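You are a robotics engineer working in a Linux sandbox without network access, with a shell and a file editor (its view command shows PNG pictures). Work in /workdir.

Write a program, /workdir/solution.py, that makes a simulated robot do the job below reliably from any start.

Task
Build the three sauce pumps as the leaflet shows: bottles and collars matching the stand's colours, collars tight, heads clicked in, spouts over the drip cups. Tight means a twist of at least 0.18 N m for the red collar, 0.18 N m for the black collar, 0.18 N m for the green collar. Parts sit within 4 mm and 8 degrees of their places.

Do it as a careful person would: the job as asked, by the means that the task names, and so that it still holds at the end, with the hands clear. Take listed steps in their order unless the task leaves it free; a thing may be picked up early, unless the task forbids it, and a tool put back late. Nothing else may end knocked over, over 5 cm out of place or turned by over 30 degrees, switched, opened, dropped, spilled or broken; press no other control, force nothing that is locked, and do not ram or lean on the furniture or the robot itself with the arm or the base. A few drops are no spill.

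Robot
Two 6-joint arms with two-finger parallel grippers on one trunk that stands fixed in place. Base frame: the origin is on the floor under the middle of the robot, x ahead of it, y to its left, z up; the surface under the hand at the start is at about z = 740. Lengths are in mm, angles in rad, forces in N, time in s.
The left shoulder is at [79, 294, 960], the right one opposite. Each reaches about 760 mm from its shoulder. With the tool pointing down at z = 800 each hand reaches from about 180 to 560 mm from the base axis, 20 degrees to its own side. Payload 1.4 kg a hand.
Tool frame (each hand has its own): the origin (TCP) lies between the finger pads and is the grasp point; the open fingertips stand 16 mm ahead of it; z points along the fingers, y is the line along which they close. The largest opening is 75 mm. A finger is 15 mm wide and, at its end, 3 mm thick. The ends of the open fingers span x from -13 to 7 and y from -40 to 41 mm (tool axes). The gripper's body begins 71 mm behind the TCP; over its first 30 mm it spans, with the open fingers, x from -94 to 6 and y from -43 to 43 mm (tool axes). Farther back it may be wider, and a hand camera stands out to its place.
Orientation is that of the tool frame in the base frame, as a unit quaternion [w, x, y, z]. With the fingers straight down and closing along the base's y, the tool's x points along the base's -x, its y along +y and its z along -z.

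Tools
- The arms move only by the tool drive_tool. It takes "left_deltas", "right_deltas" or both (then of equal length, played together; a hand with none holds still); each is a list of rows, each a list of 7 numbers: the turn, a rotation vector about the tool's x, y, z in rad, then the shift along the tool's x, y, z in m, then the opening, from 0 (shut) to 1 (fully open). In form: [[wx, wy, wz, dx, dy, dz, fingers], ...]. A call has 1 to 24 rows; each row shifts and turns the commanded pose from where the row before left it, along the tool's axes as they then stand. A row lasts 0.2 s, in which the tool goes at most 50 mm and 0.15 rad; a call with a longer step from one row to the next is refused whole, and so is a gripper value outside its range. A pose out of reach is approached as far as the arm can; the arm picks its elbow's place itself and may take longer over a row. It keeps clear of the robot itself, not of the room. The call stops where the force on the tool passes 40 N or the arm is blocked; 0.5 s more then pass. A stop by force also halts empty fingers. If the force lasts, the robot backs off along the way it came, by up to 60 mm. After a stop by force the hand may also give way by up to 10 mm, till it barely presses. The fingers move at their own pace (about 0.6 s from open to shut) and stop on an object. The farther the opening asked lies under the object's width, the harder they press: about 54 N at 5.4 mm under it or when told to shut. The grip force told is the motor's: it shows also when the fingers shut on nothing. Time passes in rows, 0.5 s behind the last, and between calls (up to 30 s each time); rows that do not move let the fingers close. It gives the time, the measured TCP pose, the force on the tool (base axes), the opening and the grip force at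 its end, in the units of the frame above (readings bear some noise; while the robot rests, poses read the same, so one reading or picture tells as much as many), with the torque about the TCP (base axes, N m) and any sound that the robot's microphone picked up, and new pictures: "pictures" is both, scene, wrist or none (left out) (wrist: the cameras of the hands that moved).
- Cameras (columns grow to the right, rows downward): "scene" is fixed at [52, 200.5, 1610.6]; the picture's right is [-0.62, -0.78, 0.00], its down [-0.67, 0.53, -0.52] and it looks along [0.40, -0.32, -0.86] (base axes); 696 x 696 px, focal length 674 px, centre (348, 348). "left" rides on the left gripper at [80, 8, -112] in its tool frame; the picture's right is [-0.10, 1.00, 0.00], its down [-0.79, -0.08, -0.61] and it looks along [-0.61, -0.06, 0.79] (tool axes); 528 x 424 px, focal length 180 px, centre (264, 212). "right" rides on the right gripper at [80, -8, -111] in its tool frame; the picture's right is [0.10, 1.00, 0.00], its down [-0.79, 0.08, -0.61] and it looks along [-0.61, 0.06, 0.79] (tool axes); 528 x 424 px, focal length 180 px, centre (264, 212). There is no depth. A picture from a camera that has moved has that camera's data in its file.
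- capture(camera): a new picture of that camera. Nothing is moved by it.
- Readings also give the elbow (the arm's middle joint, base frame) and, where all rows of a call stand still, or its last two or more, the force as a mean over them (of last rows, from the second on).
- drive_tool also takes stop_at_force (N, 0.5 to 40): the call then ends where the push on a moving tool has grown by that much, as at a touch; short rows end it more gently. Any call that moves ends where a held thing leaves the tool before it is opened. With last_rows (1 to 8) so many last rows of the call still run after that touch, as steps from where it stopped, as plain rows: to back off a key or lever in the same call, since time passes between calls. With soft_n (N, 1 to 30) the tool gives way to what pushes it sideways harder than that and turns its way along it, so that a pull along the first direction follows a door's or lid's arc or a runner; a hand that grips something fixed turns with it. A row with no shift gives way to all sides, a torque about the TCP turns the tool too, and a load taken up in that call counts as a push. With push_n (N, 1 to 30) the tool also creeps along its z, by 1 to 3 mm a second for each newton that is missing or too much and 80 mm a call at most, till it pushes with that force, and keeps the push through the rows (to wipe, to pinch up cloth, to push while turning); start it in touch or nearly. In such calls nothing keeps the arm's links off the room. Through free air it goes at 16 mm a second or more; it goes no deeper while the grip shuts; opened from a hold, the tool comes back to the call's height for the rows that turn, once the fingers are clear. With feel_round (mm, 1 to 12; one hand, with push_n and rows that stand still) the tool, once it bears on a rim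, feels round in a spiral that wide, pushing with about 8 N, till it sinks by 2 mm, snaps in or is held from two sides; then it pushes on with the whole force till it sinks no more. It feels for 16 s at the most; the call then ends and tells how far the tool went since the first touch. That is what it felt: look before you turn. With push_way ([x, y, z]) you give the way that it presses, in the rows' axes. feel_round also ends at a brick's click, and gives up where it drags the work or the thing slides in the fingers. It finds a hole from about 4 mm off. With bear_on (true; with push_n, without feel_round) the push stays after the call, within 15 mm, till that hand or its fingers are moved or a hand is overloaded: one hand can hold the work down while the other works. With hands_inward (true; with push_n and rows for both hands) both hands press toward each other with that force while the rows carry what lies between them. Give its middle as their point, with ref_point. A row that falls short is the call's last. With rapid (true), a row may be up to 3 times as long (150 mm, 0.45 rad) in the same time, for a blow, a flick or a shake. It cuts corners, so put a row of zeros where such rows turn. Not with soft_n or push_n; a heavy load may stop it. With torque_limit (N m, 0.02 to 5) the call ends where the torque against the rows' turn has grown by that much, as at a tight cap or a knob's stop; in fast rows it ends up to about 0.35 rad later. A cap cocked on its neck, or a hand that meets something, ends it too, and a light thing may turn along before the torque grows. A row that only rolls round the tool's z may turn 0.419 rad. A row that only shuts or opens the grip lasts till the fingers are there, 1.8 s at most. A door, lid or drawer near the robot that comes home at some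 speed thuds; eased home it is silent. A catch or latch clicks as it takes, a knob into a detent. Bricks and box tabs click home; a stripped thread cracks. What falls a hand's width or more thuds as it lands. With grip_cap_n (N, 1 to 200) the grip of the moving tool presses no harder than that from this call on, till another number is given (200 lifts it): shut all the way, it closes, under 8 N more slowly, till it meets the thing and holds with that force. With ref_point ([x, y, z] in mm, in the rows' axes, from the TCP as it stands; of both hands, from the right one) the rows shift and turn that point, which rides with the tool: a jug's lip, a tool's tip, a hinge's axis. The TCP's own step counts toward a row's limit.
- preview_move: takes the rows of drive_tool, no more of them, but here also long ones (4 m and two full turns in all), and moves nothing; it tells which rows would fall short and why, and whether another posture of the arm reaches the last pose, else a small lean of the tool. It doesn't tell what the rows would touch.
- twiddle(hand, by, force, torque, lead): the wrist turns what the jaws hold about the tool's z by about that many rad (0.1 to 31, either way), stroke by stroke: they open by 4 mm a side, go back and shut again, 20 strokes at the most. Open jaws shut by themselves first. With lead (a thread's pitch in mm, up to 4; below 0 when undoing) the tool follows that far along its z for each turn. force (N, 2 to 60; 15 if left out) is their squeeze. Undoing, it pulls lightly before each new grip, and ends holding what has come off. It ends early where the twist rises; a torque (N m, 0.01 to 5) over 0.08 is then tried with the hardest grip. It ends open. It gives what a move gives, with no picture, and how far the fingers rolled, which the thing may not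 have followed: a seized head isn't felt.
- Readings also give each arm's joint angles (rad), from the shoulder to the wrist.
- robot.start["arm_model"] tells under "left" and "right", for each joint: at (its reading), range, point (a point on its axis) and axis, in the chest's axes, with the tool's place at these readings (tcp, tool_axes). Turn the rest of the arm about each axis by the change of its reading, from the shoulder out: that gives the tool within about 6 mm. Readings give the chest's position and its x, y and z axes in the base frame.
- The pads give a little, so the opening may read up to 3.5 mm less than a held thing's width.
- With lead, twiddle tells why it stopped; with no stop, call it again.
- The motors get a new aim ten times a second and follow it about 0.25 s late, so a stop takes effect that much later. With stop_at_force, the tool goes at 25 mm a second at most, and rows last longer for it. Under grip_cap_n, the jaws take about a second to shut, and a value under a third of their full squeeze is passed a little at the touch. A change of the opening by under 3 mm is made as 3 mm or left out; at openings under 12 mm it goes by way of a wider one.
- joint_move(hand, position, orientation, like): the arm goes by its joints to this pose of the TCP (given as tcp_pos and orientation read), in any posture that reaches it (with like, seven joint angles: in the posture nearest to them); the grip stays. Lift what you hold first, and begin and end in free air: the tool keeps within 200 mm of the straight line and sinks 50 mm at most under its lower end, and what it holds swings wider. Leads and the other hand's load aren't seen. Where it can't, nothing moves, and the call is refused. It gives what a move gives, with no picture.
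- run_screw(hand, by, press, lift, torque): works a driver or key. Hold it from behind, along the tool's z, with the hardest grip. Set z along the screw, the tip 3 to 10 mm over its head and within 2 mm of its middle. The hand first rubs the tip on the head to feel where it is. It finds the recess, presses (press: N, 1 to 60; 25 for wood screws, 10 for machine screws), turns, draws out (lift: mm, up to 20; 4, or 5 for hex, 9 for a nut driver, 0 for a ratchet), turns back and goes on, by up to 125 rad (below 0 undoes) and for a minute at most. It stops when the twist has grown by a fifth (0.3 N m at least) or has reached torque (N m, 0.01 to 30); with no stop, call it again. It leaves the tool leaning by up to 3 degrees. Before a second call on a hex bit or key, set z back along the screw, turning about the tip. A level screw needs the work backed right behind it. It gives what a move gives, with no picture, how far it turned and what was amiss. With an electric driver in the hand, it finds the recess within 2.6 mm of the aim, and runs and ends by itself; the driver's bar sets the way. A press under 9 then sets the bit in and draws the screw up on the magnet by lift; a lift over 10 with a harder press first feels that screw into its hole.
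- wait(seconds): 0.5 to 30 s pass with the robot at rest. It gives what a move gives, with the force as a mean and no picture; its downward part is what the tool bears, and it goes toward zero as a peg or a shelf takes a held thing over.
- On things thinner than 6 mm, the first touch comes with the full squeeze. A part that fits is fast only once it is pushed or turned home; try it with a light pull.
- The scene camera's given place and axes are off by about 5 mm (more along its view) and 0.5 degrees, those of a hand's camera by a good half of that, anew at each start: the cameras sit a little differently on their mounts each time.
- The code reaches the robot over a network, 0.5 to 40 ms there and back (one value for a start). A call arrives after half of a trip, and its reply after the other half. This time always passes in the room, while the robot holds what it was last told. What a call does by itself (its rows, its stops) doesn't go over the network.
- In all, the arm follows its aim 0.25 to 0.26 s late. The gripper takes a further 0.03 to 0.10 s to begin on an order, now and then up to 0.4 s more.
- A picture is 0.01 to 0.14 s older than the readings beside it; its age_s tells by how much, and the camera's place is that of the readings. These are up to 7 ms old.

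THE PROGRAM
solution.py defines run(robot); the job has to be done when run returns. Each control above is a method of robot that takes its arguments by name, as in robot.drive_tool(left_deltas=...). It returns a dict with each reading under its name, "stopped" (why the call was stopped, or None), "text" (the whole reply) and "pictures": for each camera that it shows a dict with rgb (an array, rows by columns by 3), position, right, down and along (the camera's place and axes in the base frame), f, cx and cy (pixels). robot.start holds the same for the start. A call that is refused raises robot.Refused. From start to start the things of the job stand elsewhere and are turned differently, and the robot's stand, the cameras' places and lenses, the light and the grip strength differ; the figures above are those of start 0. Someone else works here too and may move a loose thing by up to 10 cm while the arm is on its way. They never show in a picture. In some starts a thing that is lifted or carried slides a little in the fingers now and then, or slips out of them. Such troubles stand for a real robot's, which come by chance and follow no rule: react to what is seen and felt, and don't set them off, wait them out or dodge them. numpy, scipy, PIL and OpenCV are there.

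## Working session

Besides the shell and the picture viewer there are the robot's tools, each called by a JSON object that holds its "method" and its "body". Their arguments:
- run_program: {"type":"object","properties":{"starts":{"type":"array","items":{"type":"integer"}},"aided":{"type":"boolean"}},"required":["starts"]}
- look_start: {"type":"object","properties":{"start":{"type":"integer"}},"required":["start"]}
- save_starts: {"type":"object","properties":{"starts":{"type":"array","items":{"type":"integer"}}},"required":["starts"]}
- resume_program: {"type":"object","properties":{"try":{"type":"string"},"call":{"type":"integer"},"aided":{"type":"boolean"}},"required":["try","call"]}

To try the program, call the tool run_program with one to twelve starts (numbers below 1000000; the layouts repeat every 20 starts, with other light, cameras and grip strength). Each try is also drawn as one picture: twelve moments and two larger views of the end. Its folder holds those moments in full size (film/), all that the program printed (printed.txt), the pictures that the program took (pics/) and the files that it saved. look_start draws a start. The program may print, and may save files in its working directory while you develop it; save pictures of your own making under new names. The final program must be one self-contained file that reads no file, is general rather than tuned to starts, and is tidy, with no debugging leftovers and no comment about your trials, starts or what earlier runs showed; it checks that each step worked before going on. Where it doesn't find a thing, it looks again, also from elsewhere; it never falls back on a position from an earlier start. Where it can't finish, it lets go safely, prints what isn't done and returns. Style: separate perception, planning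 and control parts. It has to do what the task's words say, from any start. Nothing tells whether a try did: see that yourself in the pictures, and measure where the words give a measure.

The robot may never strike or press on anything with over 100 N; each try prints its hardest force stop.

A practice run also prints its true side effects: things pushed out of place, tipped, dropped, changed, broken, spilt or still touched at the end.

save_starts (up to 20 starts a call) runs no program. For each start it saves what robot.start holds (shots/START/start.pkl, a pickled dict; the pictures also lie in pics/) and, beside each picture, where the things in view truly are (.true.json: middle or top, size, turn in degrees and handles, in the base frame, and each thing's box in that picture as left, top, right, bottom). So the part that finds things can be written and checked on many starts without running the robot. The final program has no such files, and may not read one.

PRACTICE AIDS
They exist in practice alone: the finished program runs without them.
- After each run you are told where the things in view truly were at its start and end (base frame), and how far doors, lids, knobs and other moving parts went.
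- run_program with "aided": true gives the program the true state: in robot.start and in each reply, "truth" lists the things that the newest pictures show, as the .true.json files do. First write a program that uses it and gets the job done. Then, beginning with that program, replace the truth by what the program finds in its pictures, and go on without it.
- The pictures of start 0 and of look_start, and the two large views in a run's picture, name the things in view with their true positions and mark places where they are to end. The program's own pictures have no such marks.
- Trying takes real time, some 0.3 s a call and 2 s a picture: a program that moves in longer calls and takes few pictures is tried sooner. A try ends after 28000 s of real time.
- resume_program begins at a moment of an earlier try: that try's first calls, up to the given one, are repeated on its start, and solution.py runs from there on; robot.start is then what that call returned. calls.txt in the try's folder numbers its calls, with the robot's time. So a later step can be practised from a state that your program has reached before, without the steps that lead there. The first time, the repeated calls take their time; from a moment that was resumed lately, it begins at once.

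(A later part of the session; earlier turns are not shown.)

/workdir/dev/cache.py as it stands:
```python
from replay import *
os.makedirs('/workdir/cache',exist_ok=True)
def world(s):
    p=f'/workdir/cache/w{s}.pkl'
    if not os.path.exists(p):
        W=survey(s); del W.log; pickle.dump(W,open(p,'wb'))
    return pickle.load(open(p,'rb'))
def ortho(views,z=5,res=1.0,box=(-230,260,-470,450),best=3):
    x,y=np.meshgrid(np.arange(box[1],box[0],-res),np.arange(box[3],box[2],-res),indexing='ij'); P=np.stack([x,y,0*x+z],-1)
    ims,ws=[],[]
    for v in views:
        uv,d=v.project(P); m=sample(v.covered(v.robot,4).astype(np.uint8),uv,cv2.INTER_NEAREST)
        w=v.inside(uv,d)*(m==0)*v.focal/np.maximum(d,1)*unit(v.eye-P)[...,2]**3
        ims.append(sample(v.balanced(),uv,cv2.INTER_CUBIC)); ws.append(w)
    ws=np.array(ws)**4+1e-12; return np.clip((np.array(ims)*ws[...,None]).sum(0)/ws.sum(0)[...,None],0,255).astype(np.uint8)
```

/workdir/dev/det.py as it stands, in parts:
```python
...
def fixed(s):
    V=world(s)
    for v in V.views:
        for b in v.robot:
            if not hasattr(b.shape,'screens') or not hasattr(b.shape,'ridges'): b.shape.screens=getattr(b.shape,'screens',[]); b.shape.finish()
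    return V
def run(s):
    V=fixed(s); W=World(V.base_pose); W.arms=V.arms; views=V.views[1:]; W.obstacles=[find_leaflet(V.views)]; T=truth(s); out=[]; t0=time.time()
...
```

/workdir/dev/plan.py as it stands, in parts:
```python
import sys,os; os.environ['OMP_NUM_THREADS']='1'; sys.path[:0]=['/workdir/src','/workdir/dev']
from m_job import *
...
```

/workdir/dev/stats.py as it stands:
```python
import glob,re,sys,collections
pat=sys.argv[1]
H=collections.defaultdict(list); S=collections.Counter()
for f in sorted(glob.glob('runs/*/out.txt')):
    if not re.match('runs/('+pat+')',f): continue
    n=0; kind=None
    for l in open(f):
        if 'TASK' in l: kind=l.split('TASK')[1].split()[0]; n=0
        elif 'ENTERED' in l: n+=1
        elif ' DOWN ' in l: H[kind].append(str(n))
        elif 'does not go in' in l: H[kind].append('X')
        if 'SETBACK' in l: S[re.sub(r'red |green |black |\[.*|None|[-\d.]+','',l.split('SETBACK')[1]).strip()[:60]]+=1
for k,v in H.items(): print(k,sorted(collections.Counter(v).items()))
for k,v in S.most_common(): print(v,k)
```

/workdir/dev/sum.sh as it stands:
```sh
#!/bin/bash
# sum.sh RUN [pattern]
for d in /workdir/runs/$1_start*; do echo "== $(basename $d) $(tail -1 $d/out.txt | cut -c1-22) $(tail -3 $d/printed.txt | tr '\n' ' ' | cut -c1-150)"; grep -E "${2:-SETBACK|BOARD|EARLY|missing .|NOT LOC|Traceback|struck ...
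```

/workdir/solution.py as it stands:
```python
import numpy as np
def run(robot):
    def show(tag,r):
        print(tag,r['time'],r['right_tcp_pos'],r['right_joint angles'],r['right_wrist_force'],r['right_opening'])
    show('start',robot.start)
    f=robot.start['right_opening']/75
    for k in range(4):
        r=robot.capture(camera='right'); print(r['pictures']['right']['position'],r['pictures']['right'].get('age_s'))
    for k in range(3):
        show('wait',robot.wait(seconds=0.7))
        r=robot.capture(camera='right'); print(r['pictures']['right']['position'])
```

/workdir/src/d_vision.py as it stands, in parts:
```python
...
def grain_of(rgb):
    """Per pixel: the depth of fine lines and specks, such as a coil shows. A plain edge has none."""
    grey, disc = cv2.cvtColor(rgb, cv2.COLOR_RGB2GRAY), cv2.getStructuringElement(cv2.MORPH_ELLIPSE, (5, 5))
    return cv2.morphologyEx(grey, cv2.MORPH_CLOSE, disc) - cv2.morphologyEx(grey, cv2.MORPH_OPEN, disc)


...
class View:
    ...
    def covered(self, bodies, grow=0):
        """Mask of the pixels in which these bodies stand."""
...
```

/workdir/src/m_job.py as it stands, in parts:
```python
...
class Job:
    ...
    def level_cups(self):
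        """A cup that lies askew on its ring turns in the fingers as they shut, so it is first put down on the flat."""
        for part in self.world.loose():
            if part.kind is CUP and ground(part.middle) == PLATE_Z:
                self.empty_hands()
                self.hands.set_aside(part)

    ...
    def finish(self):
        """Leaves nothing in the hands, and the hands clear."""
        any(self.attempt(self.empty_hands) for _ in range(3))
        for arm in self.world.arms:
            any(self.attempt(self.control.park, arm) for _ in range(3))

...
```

```bash
cd /workdir; python - <<'E'
s=open('dev/det.py').read()
s=s.replace("b.shape.finish()\n","b.shape.finish()\n        v.grain=grain_of(v.rgb); v.near_hand=v.covered(v.own_hand,2)\n",1)
open('dev/det.py','w').write(s)
E
cd dev; time python det.py 2>&1 | cut -c1-220
```

```text
 3 MISSING tube; rejected tube [-41.  35.  19.] 0.80 0.25; tube [-49. -39.  20.] 0.65 0.21; tube [-19. -29.  19.] 0.67 0.22
 3 black collar  [ 41. 277.   8.] tilt  180 | err   0.2 tilt   0 of 1 | merit 2.04 sup 0.70 n 295
 3 spring        [ 180. -318.   -3.] tilt   90 | err  73.1 tilt   0 of 3 | merit 1.23 sup 0.32 n 121
 4 green bottle  [208. 279.  18.] tilt   90 | err  25.6 tilt  90 of 1 | merit 1.20 sup 0.42 n 531
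 6 green bottle  [208. 295.  18.] tilt   90 | err  25.1 tilt  90 of 1 | merit 1.12 sup 0.36 n 512
 6 red collar    [ 77. 335.  21.] tilt   90 | err  17.6 tilt   0 of 1 | merit 1.21 sup 0.37 n 265
 7 spring        [222. 119.  -3.] tilt   90 | err 254.6 tilt   0 of 3 | merit 1.38 sup 0.42 n 115
 8 drip cup      [-167.  230.   16.] tilt  180 | err   8.7 tilt  32 of 3 | merit 1.32 sup 0.50 n 296
 8 tube          [ 163. -168.   11.] tilt   83 | err   6.4 tilt  89 of 3 | merit 1.55 sup 0.58 n 317
12 MISSING head; rejected head [-16.  -9.  17.] 0.96 0.29; head [-130. -225.  -17.] 0.24 0.31; head [-143. -195.    6.] 0.75 0.32
17 MISSING tube; rejected tube [-40.  33.  18.] 0.79 0.26; tube [-221.  356.   49.] 0.35 0.13; tube [ 151. -339.   59.] 0.58 0.30
19 MISSING head; rejected head [-25.  24.  17.] 0.90 0.24; head [-33. -35.  17.] 0.92 0.26; head [-147.  -60.   21.] 0.75 0.26
real	4m56.815s
user	9m18.441s
sys	0m15.371s
```

```bash
cd /workdir; head -12 dev/plan.py | cut -c1-200; head -8 dev/dv.py | cut -c1-200; rm -rf /tmp/olddev; cp -r dev /tmp/olddev; cd /tmp/olddev; sed -i "s#/workdir/src#/workdir/old/src_ctx9#g; s#/workdir/dev#/tmp/olddev#g" *.py; sed -i "/v.grain=grain_of/d; /pickle.dump(\[(str/d" det.py; rm -rf __pycache__; time python det.py 3 4 6 7 8 12 17 19 2>&1 | cut -c1-220
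```

```text
import sys,os; os.environ['OMP_NUM_THREADS']='1'; sys.path[:0]=['/workdir/src','/workdir/dev']
from m_job import *
import dbg,pickle,time
dbg.STATE['out']=open('/dev/null','w')
KINDS={str(k):k for k in KIT}
def known(s):
    from cache import world
    V=world(s); W=World(V.base_pose); W.arms=V.arms; L=pickle.load(open(f'/workdir/cache/p{s}.pkl','rb')); [setattr(b.shape,"screens",[]) for b in L[-1][1]]; W.obstacles=[Body(b.shape.finish(),b.pose)
    W.parts=[Part(KINDS[n],p) for n,p in L[:-1]]
    for a in W.arms: a.q=HOME.copy()
    return W
def run(s):
"dev helpers"
import sys; sys.path+=['/workdir/src','/workdir/dev'] if any('/snap/' in p for p in sys.path) else []; sys.path[:0]=[] if '/workdir/src' in sys.path else ['/workdir/src','/workdir/dev']
import pickle,time,json,glob,os
from d_vision import *
from mont import montage
np.set_printoptions(precision=2,suppress=True,linewidth=200)
OFFS=pickle.load(open('/workdir/dev/g3.pkl','rb'))[1]
def board0(s): return np.array([490+OFFS[s%20][0],-190+OFFS[s%20][1],750.])
 3 MISSING tube; rejected tube [-41.  35.  19.] 0.80 0.25; tube [-40. -37.  19.] 0.75 0.24; tube [-42.  30.  19.] 0.72 0.26
 3 MISSING spring; rejected spring [ 187. -323.   -3.] 1.05 0.26; spring [ 170. -248.    8.] 0.87 0.25; spring [ 138. -255.   21.] 0.75 0.29
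 3 black collar  [ 41. 277.   8.] tilt  180 | err   0.2 tilt   0 of 1 | merit 2.04 sup 0.70 n 295
 3 spring        [-124. -367.    5.] tilt    4 | err   3.2 tilt   0 of 3 | merit 1.30 sup 0.36 n 131
 4 green bottle  [208. 279.  18.] tilt   90 | err  25.6 tilt  90 of 1 | merit 1.20 sup 0.42 n 531
 6 green bottle  [208. 295.  18.] tilt   90 | err  25.1 tilt  90 of 1 | merit 1.12 sup 0.36 n 512
 6 red collar    [ 77. 335.  21.] tilt   90 | err  17.6 tilt   0 of 1 | merit 1.21 sup 0.37 n 265
 7 spring        [227. 117.  -3.] tilt   90 | err 254.6 tilt   0 of 3 | merit 1.28 sup 0.42 n 100
 8 drip cup      [-167.  230.   16.] tilt  180 | err   8.7 tilt  32 of 3 | merit 1.32 sup 0.50 n 296
 8 tube          [ 162. -165.   12.] tilt   82 | err   7.6 tilt  89 of 3 | merit 1.46 sup 0.54 n 329
 8 spring        [176. -73.   7.] tilt   90 | err   4.4 tilt  70 of 3 | merit 1.27 sup 0.38 n 179
 8 spring        [223. 203.  -3.] tilt   90 | err 280.9 tilt  70 of 3 | merit 1.03 sup 0.41 n 83
12 MISSING head; rejected head [-16.  -9.  17.] 0.96 0.29; head [-130. -225.  -17.] 0.24 0.31; head [-143. -195.    6.] 0.75 0.32
17 MISSING tube; rejected tube [-40.  33.  18.] 0.79 0.26; tube [-221.  356.   49.] 0.34 0.13; tube [ 157. -332.   60.] 0.71 0.30
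17 spring        [ 157. -262.   18.] tilt    0 | err 111.0 tilt   0 of 2 | merit 1.44 sup 0.43 n 155
19 head          [-38.  29.  17.] tilt   90 | err 129.8 tilt  89 of 2 | merit 1.03 sup 0.30 n 458
real	1m55.321s
user	3m37.823s
sys	0m6.270s
```

```bash
cd /workdir
python dev/mk.py dev; cat solution.py
```

```text
import sys,os; os.environ['OMP_NUM_THREADS']='1'; sys.path[:0]=['/workdir/snap/28000033','/workdir/dev']
import m_job,dbg,traceback,cv2
cv2.setNumThreads(1)
def run(robot):
    R=dbg.Counting(robot)
    try: m_job.run(R)
    except Exception: dbg.P(traceback.format_exc()); raise
    dbg.P('END')
```

{"method": "run_program", "body": {"starts": [60,68,71,77,78,76,72,79,67,65,69,61], "aided": true}}

```text
start 60: the program ran to its end; ended at 1542 s after 1186 calls; force stops 0; side effects: none; picture: runs/044_start60/film.png
truly, at the start (base frame, mm): red bottle middle [504.0, 114.0, 802.0], turned 72.0 degrees; pump tube middle [582.0, -368.0, 765.0], turned 12.0 degrees; drip cup middle [319.0, -198.0, 756.0], turned 167.0 degrees; black bottle middle [608.0, 36.0, 802.0], turned 72.0 degrees; pump tube middle [410.0, -357.0, 762.0], turned -51.0 degrees; spring middle [672.0, -324.0, 747.0], turned -90.0 degrees; drip cup middle [469.0, 10.0, 760.0], turned 177.0 degrees; green bottle middle [610.0, 115.0, 802.0], turned -90.0 degrees; pump tube middle [615.0, -500.0, 816.0], turned -90.0 degrees; spring middle [471.0, -542.0, 768.0], turned -133.0 degrees; drip cup middle [365.0, 26.0, 760.0], turned -90.0 degrees; red collar middle [359.0, 131.0, 758.0], turned -92.0 degrees; pump head middle [377.0, -428.0, 760.0], turned -178.0 degrees; black collar middle [301.0, -17.0, 748.0], turned 26.0 degrees; pump head middle [382.0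, -271.0, 760.0], turned 85.0 degrees; green collar middle [430.0, 136.0, 758.0], turned -90.0 degrees
truly, at the end (base frame, mm): red bottle middle [548.0, -113.0, 810.0], turned 0.0 degrees; pump tube middle [548.0, -112.0, 828.0], turned 13.0 degrees; spring middle [545.0, -272.0, 882.0], turned -142.0 degrees; drip cup middle [480.0, -273.0, 768.0], turned -106.0 degrees; black bottle middle [547.0, -192.0, 810.0], turned 0.0 degrees; pump tube middle [547.0, -193.0, 828.0], turned 43.0 degrees; spring middle [548.0, -193.0, 882.0], turned -137.0 degrees; drip cup middle [481.0, -113.0, 768.0], turned 162.0 degrees; green bottle middle [546.0, -273.0, 810.0], turned 179.0 degrees; pump tube middle [545.0, -273.0, 828.0], turned -70.0 degrees; spring middle [548.0, -113.0, 882.0], turned -58.0 degrees; drip cup middle [480.0, -193.0, 768.0], turned 66.0 degrees; red collar middle [548.0, -113.0, 858.0], turned -103.0 degrees; pump head middle [573.0, -334.0, 772.0], turned 100.0 degrees; black collar middle [547.0, -192.0, 858.0], turned 118.0 degrees; pump head middle [518.0, -192.0, 897.0], turned -91.0 degrees
Not done: the head of the green pump.

start 68: the program ran to its end; ended at 1546 s after 1171 calls; force stops 0; side effects: none; picture: runs/044_start68/film.png
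truly, at the start (base frame, mm): red bottle middle [498.0, 57.0, 802.0], turned -103.0 degrees; pump tube middle [654.0, -408.0, 755.0], turned 27.0 degrees; spring middle [668.0, -314.0, 753.0], turned 139.0 degrees; drip cup middle [365.0, -180.0, 760.0], turned -90.0 degrees; black bottle middle [601.0, -18.0, 802.0], turned 72.0 degrees; pump tube middle [664.0, -247.0, 752.0], turned -25.0 degrees; spring middle [405.0, -364.0, 768.0], turned 25.0 degrees; drip cup middle [390.0, -91.0, 760.0], turned -19.0 degrees; green bottle middle [683.0, 76.0, 792.0], turned 1.0 degrees; pump tube middle [615.0, -550.0, 816.0], turned -90.0 degrees; spring middle [551.0, -649.0, 758.0], turned 138.0 degrees; drip cup middle [325.0, -10.0, 758.0], turned -87.0 degrees; red collar middle [349.0, 55.0, 758.0], turned -10.0 degrees; pump head middle [384.0, -413.0, 760.0], turned -23.0 degrees; black collar middle [464.0, -73.0, 758.0], turned 18.0 degrees; pump head middle [392.0, -274.0, 760.0], turned 84.0 degrees
truly, at the end (base frame, mm): red bottle middle [546.0, -160.0, 810.0], turned -90.0 degrees; pump tube middle [546.0, -160.0, 828.0], turned 58.0 degrees; drip cup middle [479.0, -320.0, 768.0], turned -15.0 degrees; black bottle middle [546.0, -239.0, 810.0], turned 0.0 degrees; pump tube middle [546.0, -319.0, 828.0], turned -164.0 degrees; spring middle [547.0, -160.0, 882.0], turned 58.0 degrees; drip cup middle [479.0, -240.0, 768.0], turned 42.0 degrees; green bottle middle [546.0, -319.0, 810.0], turned -180.0 degrees; pump tube middle [546.0, -240.0, 828.0], turned -87.0 degrees; spring middle [546.0, -240.0, 882.0], turned -176.0 degrees; drip cup middle [479.0, -160.0, 768.0], turned 163.0 degrees; red collar middle [546.0, -160.0, 858.0], turned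 -100.0 degrees; pump head middle [517.0, -160.0, 897.0], turned -91.0 degrees; black collar middle [546.0, -239.0, 858.0], turned 179.0 degrees; pump head middle [517.0, -240.0, 897.0], turned -91.0 degrees; green collar middle [546.0, -319.0, 858.0], turned 173.0 degrees
Not done: the spring of the green pump.
Not done: the head of the green pump.

start 71: the program ran to its end; ended at 1587 s after 1194 calls; force stops 0; side effects: none; picture: runs/044_start71/film.png
truly, at the start (base frame, mm): red bottle middle [460.0, 236.0, 802.0], turned -48.0 degrees; pump tube middle [578.0, -103.0, 761.0], turned 123.0 degrees; spring middle [468.0, -335.0, 768.0], turned -134.0 degrees; drip cup middle [283.0, 4.0, 760.0], turned 136.0 degrees; black bottle middle [559.0, 122.0, 802.0], turned 95.0 degrees; pump tube middle [512.0, -267.0, 762.0], turned 60.0 degrees; spring middle [591.0, -183.0, 768.0], turned -176.0 degrees; drip cup middle [288.0, 215.0, 760.0], turned -121.0 degrees; green bottle middle [641.0, 192.0, 792.0], turned -73.0 degrees; pump tube middle [599.0, -402.0, 755.0], turned 78.0 degrees; spring middle [322.0, -440.0, 768.0], turned 94.0 degrees; drip cup middle [345.0, 108.0, 760.0], turned 152.0 degrees; red collar middle [444.0, 151.0, 758.0], turned -147.0 degrees; pump head middle [292.0, -148.0, 758.0], turned 157.0 degrees; black collar middle [587.0, -38.0, 758.0], turned 116.0 degrees; pump head middle [315.0, -341.0, 759.0], turned -170.0 degrees
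truly, at the end (base frame, mm): red bottle middle [496.0, -11.0, 810.0], turned -90.0 degrees; pump tube middle [496.0, -11.0, 828.0], turned 40.0 degrees; drip cup middle [429.0, -170.0, 768.0], turned -94.0 degrees; black bottle middle [496.0, -89.0, 810.0], turned -180.0 degrees; pump tube middle [496.0, -89.0, 828.0], turned 82.0 degrees; spring middle [497.0, -169.0, 882.0], turned 125.0 degrees; drip cup middle [429.0, -90.0, 768.0], turned -176.0 degrees; green bottle middle [496.0, -169.0, 810.0], turned -90.0 degrees; pump tube middle [496.0, -169.0, 828.0], turned 2.0 degrees; drip cup middle [429.0, -10.0, 768.0], turned 13.0 degrees; red collar middle [496.0, -11.0, 858.0], turned -124.0 degrees; pump head middle [467.0, -168.0, 897.0], turned -91.0 degrees; black collar middle [496.0, -89.0, 858.0], turned -161.0 degrees; pump head middle [466.0, -11.0, 897.0], turned -89.0 degrees; green collar middle [496.0, -169.0, 858.0], turned -112.0 degrees; pump head middle [467.0, -89.0, 897.0], turned -91.0 degrees
All three pumps are built.

start 77: the program ran to its end; ended at 1511 s after 1258 calls; force stops 0; side effects: none; picture: runs/044_start77/film.png
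truly, at the start (base frame, mm): red bottle middle [566.0, 72.0, 802.0], turned -176.0 degrees; pump tube middle [419.0, -365.0, 762.0], turned -91.0 degrees; spring middle [596.0, -402.0, 768.0], turned -120.0 degrees; drip cup middle [259.0, -77.0, 754.0], turned 32.0 degrees; black bottle middle [588.0, -58.0, 802.0], turned -100.0 degrees; pump tube middle [593.0, -164.0, 762.0], turned 145.0 degrees; spring middle [510.0, -333.0, 768.0], turned 83.0 degrees; drip cup middle [294.0, 40.0, 760.0], turned -78.0 degrees; green bottle middle [442.0, 197.0, 802.0], turned 110.0 degrees; pump tube middle [605.0, -484.0, 800.0], turned 32.0 degrees; spring middle [402.0, -531.0, 758.0], turned 85.0 degrees; drip cup middle [303.0, 117.0, 760.0], turned -141.0 degrees; red collar middle [380.0, 40.0, 758.0], turned -90.0 degrees; pump head middle [329.0, -169.0, 760.0], turned 162.0 degrees; black collar middle [380.0, 113.0, 758.0], turned -90.0 degrees; pump head middle [334.0, -290.0, 760.0], turned 140.0 degrees
truly, at the end (base frame, mm): red bottle middle [498.0, -64.0, 810.0], turned -90.0 degrees; spring middle [498.0, -225.0, 882.0], turned 164.0 degrees; drip cup middle [430.0, -225.0, 768.0], turned 173.0 degrees; black bottle middle [498.0, -145.0, 810.0], turned -90.0 degrees; pump tube middle [497.0, -225.0, 828.0], turned 10.0 degrees; spring middle [498.0, -145.0, 882.0], turned 113.0 degrees; drip cup middle [431.0, -145.0, 768.0], turned 88.0 degrees; green bottle middle [497.0, -224.0, 810.0], turned 90.0 degrees; pump tube middle [497.0, -145.0, 828.0], turned 104.0 degrees; drip cup middle [431.0, -65.0, 768.0], turned 26.0 degrees; pump head middle [468.0, -145.0, 897.0], turned -91.0 degrees; black collar middle [498.0, -145.0, 858.0], turned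 53.0 degrees; green collar middle [497.0, -224.0, 858.0], turned -156.0 degrees; pump head middle [468.0, -224.0, 897.0], turned -91.0 degrees; red t-shirt middle [443.0, 352.0, 784.0], its own corners (two of the hem, then the upper outer ends) [[451.0, 258.0, 743.0], [424.0, 362.0, 742.0], [571.0, 271.0, 752.0], [383.0, 283.0, 741.0]], the middle of its top edge [475.0, 462.0, 745.0], 12% lying open
All three pumps are built.

start 78: the program ran to its end; ended at 1658 s after 1254 calls; force stops 0; side effects: none; picture: runs/044_start78/film.png
truly, at the start (base frame, mm): red bottle middle [631.0, -50.0, 802.0], turned -97.0 degrees; pump tube middle [585.0, -350.0, 761.0], turned -16.0 degrees; spring middle [668.0, -208.0, 752.0], turned -76.0 degrees; drip cup middle [378.0, -178.0, 760.0], turned 75.0 degrees; black bottle middle [537.0, 131.0, 802.0], turned 93.0 degrees; pump tube middle [636.0, -303.0, 760.0], turned 135.0 degrees; spring middle [636.0, -260.0, 768.0], turned 161.0 degrees; drip cup middle [497.0, 49.0, 760.0], turned 31.0 degrees; green bottle middle [649.0, 100.0, 802.0], turned -83.0 degrees; pump tube middle [615.0, -500.0, 816.0], turned -90.0 degrees; spring middle [528.0, -581.0, 758.0], turned 153.0 degrees; drip cup middle [316.0, 59.0, 756.0], turned -57.0 degrees; red collar middle [345.0, 153.0, 758.0], turned 96.0 degrees; pump head middle [549.0, -471.0, 760.0], turned -173.0 degrees; black collar middle [338.0, -25.0, 758.0], turned -51.0 degrees; pump head middle [345.0, -470.0, 754.0], turned 87.0 degrees
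truly, at the end (base frame, mm): red bottle middle [549.0, -113.0, 810.0], turned -91.0 degrees; pump tube middle [547.0, -273.0, 828.0], turned 151.0 degrees; drip cup middle [480.0, -273.0, 768.0], turned 78.0 degrees; black bottle middle [548.0, -193.0, 810.0], turned -1.0 degrees; pump tube middle [548.0, -113.0, 828.0], turned 35.0 degrees; drip cup middle [481.0, -193.0, 768.0], turned -1.0 degrees; green bottle middle [547.0, -273.0, 810.0], turned -92.0 degrees; pump tube middle [548.0, -193.0, 828.0], turned -54.0 degrees; drip cup middle [482.0, -113.0, 768.0], turned -160.0 degrees; red collar middle [549.0, -113.0, 858.0], turned 94.0 degrees; pump head middle [519.0, -192.0, 897.0], turned -92.0 degrees; black collar middle [548.0, -193.0, 858.0], turned -89.0 degrees; pump head middle [519.0, -112.0, 897.0], turned -92.0 degrees; green collar middle [547.0, -273.0, 858.0], turned 169.0 degrees; pump head middle [518.0, -273.0, 897.0], turned -91.0 degrees; red t-shirt middle [492.0, 302.0, 784.0], its own corners (two of the hem, then the upper outer ends) [[501.0, 208.0, 743.0], [473.0, 313.0, 742.0], [621.0, 222.0, 752.0], [433.0, 233.0, 741.0]], the middle of its top edge [525.0, 413.0, 745.0], 12% lying open
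/workdir/dev/dbg.py:33: RuntimeWarning: invalid value encountered in arccos
  t=h.tool; return f"{h.arm.name[0]}({t[0,3]:.0f},{t[1,3]:.0f},{t[2,3]:.0f} w{h.width:.0f} tilt{np.degrees(np.arccos(-t[2,2])):.0f})"
All three pumps are built.

start 76: the program ran to its end; ended at 1334 s after 1104 calls; force stops 0; side effects: none; picture: runs/044_start76/film.png
truly, at the start (base frame, mm): red bottle middle [479.0, 8.0, 802.0], turned -131.0 degrees; pump tube middle [531.0, -444.0, 761.0], turned -103.0 degrees; spring middle [595.0, -294.0, 768.0], turned -139.0 degrees; drip cup middle [315.0, -130.0, 760.0], turned -90.0 degrees; black bottle middle [642.0, 92.0, 792.0], turned 15.0 degrees; pump tube middle [280.0, -444.0, 758.0], turned 22.0 degrees; spring middle [595.0, -262.0, 768.0], turned -104.0 degrees; drip cup middle [315.0, -52.0, 760.0], turned -90.0 degrees; green bottle middle [537.0, 136.0, 802.0], turned -7.0 degrees; pump tube middle [565.0, -500.0, 816.0], turned -90.0 degrees; spring middle [495.0, -575.0, 758.0], turned -131.0 degrees; drip cup middle [307.0, 102.0, 760.0], turned 35.0 degrees; red collar middle [380.0, -10.0, 758.0], turned -90.0 degrees; pump head middle [371.0, -390.0, 773.0], turned -90.0 degrees; black collar middle [252.0, -67.0, 748.0], turned -164.0 degrees; pump head middle [282.0, -246.0, 750.0], turned -112.0 degrees
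truly, at the end (base frame, mm): red bottle middle [495.0, -109.0, 810.0], turned 180.0 degrees; pump tube middle [496.0, -269.0, 828.0], turned 124.0 degrees; drip cup middle [429.0, -110.0, 768.0], turned 64.0 degrees; black bottle middle [495.0, -190.0, 810.0], turned 0.0 degrees; pump tube middle [496.0, -110.0, 828.0], turned 56.0 degrees; spring middle [495.0, -190.0, 882.0], turned -175.0 degrees; drip cup middle [429.0, -190.0, 768.0], turned -38.0 degrees; green bottle middle [496.0, -269.0, 810.0], turned -90.0 degrees; pump tube middle [494.0, -191.0, 828.0], turned -102.0 degrees; spring middle [497.0, -109.0, 882.0], turned 130.0 degrees; drip cup middle [429.0, -270.0, 768.0], turned -110.0 degrees; red collar middle [495.0, -109.0, 858.0], turned 78.0 degrees; pump head middle [465.0, -191.0, 897.0], turned -90.0 degrees; black collar middle [495.0, -190.0, 858.0], turned -74.0 degrees; pump head middle [467.0, -268.0, 897.0], turned -91.0 degrees; green collar middle [496.0, -269.0, 858.0], turned 63.0 degrees
All three pumps are built.

start 72: the program ran to its end; ended at 1446 s after 1267 calls; force stops 0; side effects: none; picture: runs/044_start72/film.png
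truly, at the start (base frame, mm): red bottle middle [517.0, 65.0, 802.0], turned 2.0 degrees; pump tube middle [384.0, -270.0, 762.0], turned 169.0 degrees; spring middle [412.0, -367.0, 768.0], turned 125.0 degrees; drip cup middle [635.0, 56.0, 760.0], turned -117.0 degrees; black bottle middle [635.0, -68.0, 802.0], turned -98.0 degrees; pump tube middle [634.0, -228.0, 760.0], turned -54.0 degrees; spring middle [455.0, -321.0, 768.0], turned -35.0 degrees; drip cup middle [365.0, -2.0, 760.0], turned -90.0 degrees; green bottle middle [626.0, 147.0, 802.0], turned 57.0 degrees; pump tube middle [615.0, -450.0, 816.0], turned -90.0 degrees; spring middle [554.0, -484.0, 768.0], turned -61.0 degrees; drip cup middle [317.0, 145.0, 756.0], turned -29.0 degrees; red collar middle [419.0, 85.0, 758.0], turned -157.0 degrees; pump head middle [568.0, -400.0, 760.0], turned -87.0 degrees; black collar middle [305.0, 7.0, 748.0], turned -104.0 degrees; pump head middle [345.0, -355.0, 755.0], turned -140.0 degrees
truly, at the end (base frame, mm): red bottle middle [546.0, -60.0, 810.0], turned 0.0 degrees; pump tube middle [547.0, -138.0, 828.0], turned 44.0 degrees; spring middle [546.0, -61.0, 882.0], turned 154.0 degrees; drip cup middle [480.0, -60.0, 768.0], turned 160.0 degrees; black bottle middle [547.0, -139.0, 810.0], turned -90.0 degrees; pump tube middle [546.0, -60.0, 828.0], turned -24.0 degrees; spring middle [547.0, -138.0, 882.0], turned -28.0 degrees; drip cup middle [480.0, -140.0, 768.0], turned 104.0 degrees; green bottle middle [547.0, -221.0, 810.0], turned 0.0 degrees; pump tube middle [546.0, -221.0, 828.0], turned -54.0 degrees; spring middle [547.0, -221.0, 882.0], turned -168.0 degrees; drip cup middle [480.0, -220.0, 768.0], turned 117.0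 degrees; red collar middle [546.0, -60.0, 858.0], turned -6.0 degrees; pump head middle [517.0, -60.0, 897.0], turned -90.0 degrees; black collar middle [547.0, -139.0, 858.0], turned -27.0 degrees; pump head middle [517.0, -220.0, 897.0], turned -91.0 degrees
All three pumps are built.

start 79: the program ran to its end; ended at 1235 s after 1031 calls; force stops 0; side effects: none; picture: runs/044_start79/film.png
truly, at the start (base frame, mm): red bottle middle [517.0, -35.0, 802.0], turned 123.0 degrees; pump tube middle [387.0, -393.0, 762.0], turned 108.0 degrees; spring middle [576.0, -454.0, 768.0], turned 81.0 degrees; drip cup middle [365.0, -180.0, 760.0], turned -90.0 degrees; black bottle middle [537.0, 106.0, 802.0], turned 4.0 degrees; pump tube middle [499.0, -511.0, 765.0], turned 58.0 degrees; spring middle [395.0, -237.0, 768.0], turned -19.0 degrees; drip cup middle [365.0, -102.0, 760.0], turned -90.0 degrees; green bottle middle [687.0, 23.0, 796.0], turned -75.0 degrees; pump tube middle [615.0, -550.0, 816.0], turned -90.0 degrees; spring middle [578.0, -565.0, 768.0], turned 91.0 degrees; drip cup middle [303.0, -26.0, 750.0], turned -121.0 degrees; red collar middle [616.0, -66.0, 758.0], turned -155.0 degrees; pump head middle [347.0, -286.0, 754.0], turned 88.0 degrees; black collar middle [364.0, 104.0, 758.0], turned -15.0 degrees; pump head middle [428.0, -461.0, 760.0], turned 15.0 degrees
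truly, at the end (base frame, mm): red bottle middle [546.0, -159.0, 810.0], turned 90.0 degrees; pump tube middle [545.0, -160.0, 828.0], turned 53.0 degrees; drip cup middle [480.0, -240.0, 768.0], turned -14.0 degrees; black bottle middle [547.0, -239.0, 810.0], turned 0.0 degrees; pump tube middle [546.0, -321.0, 828.0], turned 97.0 degrees; drip cup middle [480.0, -320.0, 768.0], turned -24.0 degrees; green bottle middle [546.0, -320.0, 810.0], turned -91.0 degrees; pump tube middle [547.0, -240.0, 828.0], turned -82.0 degrees; drip cup middle [480.0, -160.0, 768.0], turned 56.0 degrees; red collar middle [546.0, -159.0, 858.0], turned -63.0 degrees; pump head middle [518.0, -239.0, 897.0], turned -92.0 degrees; black collar middle [547.0, -239.0, 858.0], turned -96.0 degrees; pump head middle [516.0, -159.0, 897.0], turned -92.0 degrees; green collar middle [546.0, -320.0, 858.0], turned 141.0 degrees; pump head middle [516.0, -320.0, 897.0], turned -90.0 degrees; red t-shirt middle [493.0, 252.0, 784.0], its own corners (two of the hem, then the upper outer ends) [[501.0, 158.0, 743.0], [474.0, 262.0, 742.0], [621.0, 171.0, 752.0], [433.0, 183.0, 741.0]], the middle of its top edge [525.0, 362.0, 745.0], 12% lying open
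All three pumps are built.

start 67: the program ran to its end; ended at 1484 s after 1152 calls; force stops 0; side effects: none; picture: runs/044_start67/film.png
truly, at the start (base frame, mm): red bottle middle [481.0, -21.0, 802.0], turned -9.0 degrees; pump tube middle [549.0, -350.0, 815.0], turned 98.0 degrees; spring middle [611.0, -392.0, 758.0], turned 75.0 degrees; drip cup middle [333.0, -77.0, 760.0], turned -93.0 degrees; black bottle middle [565.0, 35.0, 802.0], turned 127.0 degrees; pump tube middle [276.0, -357.0, 755.0], turned 103.0 degrees; spring middle [558.0, -302.0, 768.0], turned 61.0 degrees; drip cup middle [263.0, -66.0, 755.0], turned 66.0 degrees; green bottle middle [508.0, 146.0, 802.0], turned -78.0 degrees; pump tube middle [517.0, -467.0, 762.0], turned 32.0 degrees; spring middle [362.0, -589.0, 758.0], turned 109.0 degrees; drip cup middle [376.0, 57.0, 760.0], turned 114.0 degrees; red collar middle [293.0, 15.0, 758.0], turned 42.0 degrees; pump head middle [326.0, -278.0, 760.0], turned -179.0 degrees; black collar middle [293.0, -165.0, 758.0], turned -112.0 degrees; pump head middle [375.0, -386.0, 760.0], turned -29.0 degrees
truly, at the end (base frame, mm): red bottle middle [498.0, -111.0, 810.0], turned -90.0 degrees; pump tube middle [498.0, -111.0, 828.0], turned -15.0 degrees; spring middle [499.0, -273.0, 882.0], turned -145.0 degrees; drip cup middle [431.0, -192.0, 768.0], turned -53.0 degrees; black bottle middle [498.0, -192.0, 810.0], turned 90.0 degrees; pump tube middle [498.0, -273.0, 828.0], turned -74.0 degrees; spring middle [499.0, -192.0, 882.0], turned 57.0 degrees; drip cup middle [431.0, -272.0, 768.0], turned -126.0 degrees; green bottle middle [498.0, -273.0, 810.0], turned -90.0 degrees;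 pump tube middle [498.0, -193.0, 828.0], turned 164.0 degrees; spring middle [498.0, -111.0, 882.0], turned 148.0 degrees; drip cup middle [431.0, -112.0, 768.0], turned 111.0 degrees; red collar middle [498.0, -111.0, 858.0], turned -80.0 degrees; pump head middle [469.0, -273.0, 897.0], turned -90.0 degrees; black collar middle [498.0, -192.0, 858.0], turned 96.0 degrees; pump head middle [469.0, -192.0, 897.0], turned -90.0 degrees
All three pumps are built.

start 65: the program ran to its end; ended at 1147 s after 936 calls; force stops 0; side effects: none; picture: runs/044_start65/film.png
truly, at the start (base frame, mm): red bottle middle [443.0, 9.0, 802.0], turned -75.0 degrees; pump tube middle [574.0, -320.0, 762.0], turned 28.0 degrees; spring middle [363.0, -357.0, 768.0], turned -47.0 degrees; drip cup middle [255.0, -173.0, 750.0], turned -115.0 degrees; black bottle middle [576.0, -58.0, 802.0], turned 159.0 degrees; pump tube middle [475.0, -465.0, 761.0], turned -29.0 degrees; spring middle [578.0, -270.0, 768.0], turned 110.0 degrees; drip cup middle [308.0, 79.0, 760.0], turned 65.0 degrees; green bottle middle [569.0, 91.0, 802.0], turned 21.0 degrees; pump tube middle [478.0, -540.0, 762.0], turned 99.0 degrees; spring middle [427.0, -584.0, 768.0], turned 82.0 degrees; drip cup middle [303.0, 2.0, 760.0], turned -2.0 degrees; red collar middle [424.0, -64.0, 758.0], turned -17.0 degrees; pump head middle [366.0, -423.0, 760.0], turned 32.0 degrees; black collar middle [331.0, -152.0, 758.0], turned 35.0 degrees; pump head middle [297.0, -514.0, 755.0], turned -133.0 degrees
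truly, at the end (base frame, mm): red bottle middle [496.0, -159.0, 810.0], turned -91.0 degrees; pump tube middle [496.0, -159.0, 828.0], turned 48.0 degrees; spring middle [497.0, -160.0, 882.0], turned -74.0 degrees; drip cup middle [429.0, -320.0, 768.0], turned -74.0 degrees; black bottle middle [496.0, -240.0, 810.0], turned -180.0 degrees; pump tube middle [496.0, -241.0, 828.0], turned 142.0 degrees; drip cup middle [429.0, -160.0, 768.0], turned -144.0 degrees; green bottle middle [495.0, -319.0, 810.0], turned 0.0 degrees; pump tube middle [495.0, -320.0, 828.0], turned 64.0 degrees; drip cup middle [429.0, -240.0, 768.0], turned 40.0 degrees; red collar middle [496.0, -159.0, 858.0], turned 146.0 degrees; pump head middle [467.0, -159.0, 897.0], turned -91.0 degrees; black collar middle [496.0, -240.0, 858.0], turned 78.0 degrees; pump head middle [467.0, -239.0, 897.0], turned -93.0 degrees; green collar middle [495.0, -319.0, 858.0], turned 164.0 degrees; pump head middle [466.0, -319.0, 897.0], turned -91.0 degrees
All three pumps are built.

start 69: the program ran to its end; ended at 1554 s after 1255 calls; force stops 0; side effects: none; picture: runs/044_start69/film.png
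truly, at the start (base frame, mm): red bottle middle [309.0, 218.0, 802.0], turned -170.0 degrees; pump tube middle [607.0, -148.0, 755.0], turned 167.0 degrees; spring middle [494.0, -359.0, 768.0], turned -141.0 degrees; drip cup middle [581.0, -3.0, 760.0], turned -76.0 degrees; black bottle middle [468.0, 224.0, 802.0], turned -26.0 degrees; pump tube middle [513.0, -260.0, 765.0], turned 15.0 degrees; spring middle [289.0, -380.0, 768.0], turned 172.0 degrees; drip cup middle [519.0, 102.0, 760.0], turned -113.0 degrees; green bottle middle [554.0, 252.0, 802.0], turned 13.0 degrees; pump tube middle [601.0, -375.0, 755.0], turned 45.0 degrees; spring middle [493.0, -475.0, 758.0], turned -55.0 degrees; drip cup middle [323.0, -53.0, 760.0], turned -131.0 degrees; red collar middle [446.0, 120.0, 758.0], turned -152.0 degrees; pump head middle [341.0, -349.0, 760.0], turned 64.0 degrees; black collar middle [312.0, 137.0, 758.0], turned -36.0 degrees; pump head middle [312.0, -170.0, 759.0], turned -177.0 degrees
truly, at the end (base frame, mm): red bottle middle [496.0, -11.0, 810.0], turned -90.0 degrees; pump tube middle [496.0, -89.0, 828.0], turned -137.0 degrees; spring middle [496.0, -88.0, 882.0], turned -100.0 degrees; drip cup middle [429.0, -10.0, 768.0], turned -92.0 degrees; black bottle middle [496.0, -89.0, 810.0], turned -91.0 degrees; pump tube middle [496.0, -11.0, 828.0], turned 24.0 degrees; spring middle [497.0, -11.0, 882.0], turned -114.0 degrees; drip cup middle [429.0, -90.0, 768.0], turned -175.0 degrees; green bottle middle [495.0, -170.0, 810.0], turned -90.0 degrees; pump tube middle [495.0, -170.0, 828.0], turned -71.0 degrees; spring middle [496.0, -170.0, 882.0], turned -35.0 degrees; drip cup middle [429.0, -170.0, 768.0], turned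 8.0 degrees; red collar middle [496.0, -11.0, 858.0], turned -53.0 degrees; pump head middle [467.0, -11.0, 897.0], turned -90.0 degrees; black collar middle [496.0, -89.0, 858.0], turned 97.0 degrees; pump head middle [467.0, -88.0, 897.0], turned -91.0 degrees
All three pumps are built.

start 61: the program ran to its end; ended at 1079 s after 887 calls; force stops 0; side effects: none; picture: runs/044_start61/film.png
truly, at the start (base frame, mm): red bottle middle [535.0, 75.0, 802.0], turned 86.0 degrees; pump tube middle [370.0, -384.0, 762.0], turned -108.0 degrees; spring middle [342.0, -336.0, 768.0], turned 150.0 degrees; drip cup middle [324.0, 85.0, 758.0], turned 168.0 degrees; black bottle middle [600.0, -8.0, 802.0], turned -99.0 degrees; pump tube middle [573.0, -496.0, 762.0], turned -45.0 degrees; spring middle [343.0, -435.0, 768.0], turned 5.0 degrees; drip cup middle [491.0, -67.0, 760.0], turned -12.0 degrees; green bottle middle [624.0, 89.0, 802.0], turned 156.0 degrees; pump tube middle [642.0, -593.0, 762.0], turned -14.0 degrees; spring middle [521.0, -594.0, 768.0], turned -123.0 degrees; drip cup middle [321.0, -38.0, 757.0], turned -165.0 degrees; red collar middle [339.0, -211.0, 758.0], turned 50.0 degrees; pump head middle [421.0, -440.0, 773.0], turned -90.0 degrees; black collar middle [471.0, 8.0, 758.0], turned 105.0 degrees; pump head middle [421.0, -495.0, 773.0], turned -90.0 degrees
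truly, at the end (base frame, mm): red bottle middle [546.0, -160.0, 810.0], turned 90.0 degrees; pump tube middle [546.0, -159.0, 828.0], turned 60.0 degrees; spring middle [547.0, -159.0, 882.0], turned 74.0 degrees; drip cup middle [480.0, -320.0, 768.0], turned -63.0 degrees; black bottle middle [546.0, -240.0, 810.0], turned -89.0 degrees; pump tube middle [546.0, -240.0, 828.0], turned 146.0 degrees; drip cup middle [479.0, -160.0, 768.0], turned -6.0 degrees; green bottle middle [546.0, -319.0, 810.0], turned 90.0 degrees; pump tube middle [546.0, -319.0, 828.0], turned 4.0 degrees; drip cup middle [480.0, -240.0, 768.0], turned -86.0 degrees; red collar middle [546.0, -160.0, 858.0], turned -8.0 degrees; pump head middle [517.0, -318.0, 897.0], turned -91.0 degrees; black collar middle [546.0, -240.0, 858.0], turned 101.0 degrees; pump head middle [517.0, -241.0, 897.0], turned -89.0 degrees; green collar middle [546.0, -319.0, 858.0], turned -134.0 degrees; pump head middle [517.0, -159.0, 897.0], turned -91.0 degrees
All three pumps are built.
```

```bash
cd /workdir; python dev/stats.py 044 | cut -c1-200; dev/sum.sh 044 'SETBACK|Traceback|struck|missing .' 110 | cut -c1-150
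```

```text
drip [('1', 40)]
bottle [('1', 36)]
tube [('1', 35), ('2', 1)]
collar [('1', 31), ('2', 5)]
spring [('1', 28), ('2', 3), ('3', 1), ('4', 1), ('5', 2), ('X', 2)]
head [('1', 30), ('2', 4), ('4', 1), ('X', 5)]
7 the fingers have missed the head
7 no way for the collar
5 no way for the spring
5 the head does not go in
4 out of reach
4 the drip cup does not sit right
4 no spring can be taken
3 the head is not clicked in with its spout over the cup
3 the bottle is not where it was
3 no way for the head
3 no head can be taken
2 the head does not sit right
2 no collar can be taken
2 the spring does not go in
1 the way to the spring is blocked
1 the collar was put down short of its place
1 the collar is not where it was
1 the fingers have missed the spring
1 the tube is not where it was
1 no collar is to be seen
1 the way to the head is blocked
1 the head is not where it was
== 044_start60 [1186  1542s cpu 171]  Not done: the head of the green pump. 
74 SETBACK the way to the spring is blocked [ 182.02 -135.83 -3.31]
93 SETBACK no way for the spring None
702 SETBACK out of reach None
996 SETBACK the head does not sit right [ 59.47 -107.58 147.15]
1016 SETBACK the fingers have missed the head [ 53. -83.84 167.15]
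1043 SETBACK the fingers have missed the head [ 53.43 -81.33 168.4 ]
1069 SETBACK the fingers have missed the head [ 52.94 -82.64 167.21]
1095 SETBACK the fingers have missed the head [ 52.99 -82.08 167.14]
1119 SETBACK the fingers have missed the head [ 52.64 -82.96 167.31]
1145 SETBACK the fingers have missed the head [ 54.21 -82.49 166.98]
1172 SETBACK the head does not sit right [ 59.26 -107.17 147.15]
== 044_start61 [ 887  1079s cpu 103]  All three pumps are built. 
== 044_start65 [ 936  1147s cpu 121]  All three pumps are built. 
== 044_start67 [1152  1484s cpu 172]  All three pumps are built. 
429 SETBACK no way for the black collar None
429 SETBACK no way for the black collar None
429 SETBACK no way for the black collar None
429 SETBACK no way for the black collar None
429 SETBACK no way for the black collar None
436 SETBACK the black collar was put down short of its place [-147.11 26.9 7.53]
561 SETBACK the black collar is not where it was [-146.09 25.87 7.49]
574 SETBACK no black collar can be taken [-291.17 88.41 10.28]
589 SEARCHED [-291.17 88.41 10.28] missing black collar
992 SETBACK the head is not clicked in with its spout over the cup None
== 044_start68 [1171  1546s cpu 221]  Not done: the spring of the green pump. Not done: the head of the green pump. 
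103 SETBACK the fingers have missed the spring [161.67 -71.74 18.97]
120 SETBACK no way for the spring None
125 SETBACK out of reach None
154 SETBACK the drip cup does not sit right [ -9.16 -79.96 20.01]
355 SETBACK the red bottle is not where it was [ 7.73 296.62 51.76]
961 SETBACK the spring does not go in None
998 SETBACK no way for the spring None
999 SETBACK no spring can be taken [179.88 -76.04 -4.34]
1014 SETBACK no spring can be taken [178.39 -75.94 -3.53]
1028 SETBACK no way for the spring None
1028 SETBACK no spring can be taken [178.03 -76.14 -2.96]
1042 SETBACK no spring can be taken [178.22 -75.84 -3.12]
1057 SETBACK no way for the spring None
== 044_start69 [1255  1554s cpu 217]  All three pumps are built. 
339 SETBACK the tube is not where it was [-80.56 286.89 11.82]
354 struck out red collar [ 6.01 209.87 8.79]
354 SEARCHED [-80.56 286.89 11.82] missing red collar
951 SETBACK no way for the head None
951 SETBACK no head can be taken [ -30.22 -371.78 -25.09]
1081 SETBACK the head does not go in None
1181 SETBACK the head does not go in None
== 044_start71 [1194  1586s cpu 199]  All three pumps are built. 
598 SETBACK no way for the black collar None
598 SETBACK no way for the black collar None
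667 SETBACK no black collar can be taken [ 59.07 -83.88 109.13]
683 struck out black collar [ 59.07 -83.88 109.13]
683 SEARCHED [ 59.07 -83.88 109.13] missing black collar
721 SEARCHED None missing black collar
721 SETBACK no collar is to be seen None
1043 SETBACK the head is not clicked in with its spout over the cup None
== 044_start72 [1267  1446s cpu 157]  All three pumps are built. 
174 SETBACK the drip cup does not sit right [-10.44 78.85 20.09]
925 SETBACK the head does not go in None
981 SETBACK the head is not clicked in with its spout over the cup None
1072 SETBACK the head does not go in None
1147 SETBACK the way to the head is blocked [-143. -214.27 3.34]
== 044_start76 [1104  1334s cpu 145]  All three pumps are built. 
117 SETBACK the drip cup does not sit right [-13.06 0.36 20.08]
936 SETBACK the head is not where it was [-91.4 251.7 9.89]
== 044_start77 [1258  1511s cpu 200]  All three pumps are built. 
189 SETBACK the red bottle is not where it was [125.99 211.2 52.45]
809 SETBACK the spring does not go in None
1025 SETBACK the head does not go in None
1161 SETBACK no way for the head None
1162 SETBACK no head can be taken [ 35.53 -382.53 -13.8 ]
== 044_start78 [1254  1658s cpu 216]  /workdir/dev/dbg.py:33: RuntimeWarning: invalid value encountered in arccos   t=h.tool; return f"{h.arm.name[0]}
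99 SETBACK the fingers have missed the head [ 142.02 -115.13 41.06]
254 SETBACK no way for the head None
254 SETBACK no head can be taken [ 370.29 -119.51 11.77]
268 struck out head [ 370.29 -119.51 11.77]
268 SEARCHED [ 370.29 -119.51 11.77] missing head
352 SETBACK the green bottle is not where it was [172.64 332.76 52.04]
367 SEARCHED [172.64 332.76 52.04] missing head
== 044_start79 [1031  1235s cpu 128]  All three pumps are built. 
121 SETBACK the drip cup does not sit right [-11.81 -80.04 19.78]
253 SETBACK out of reach None
254 SETBACK out of reach None
```

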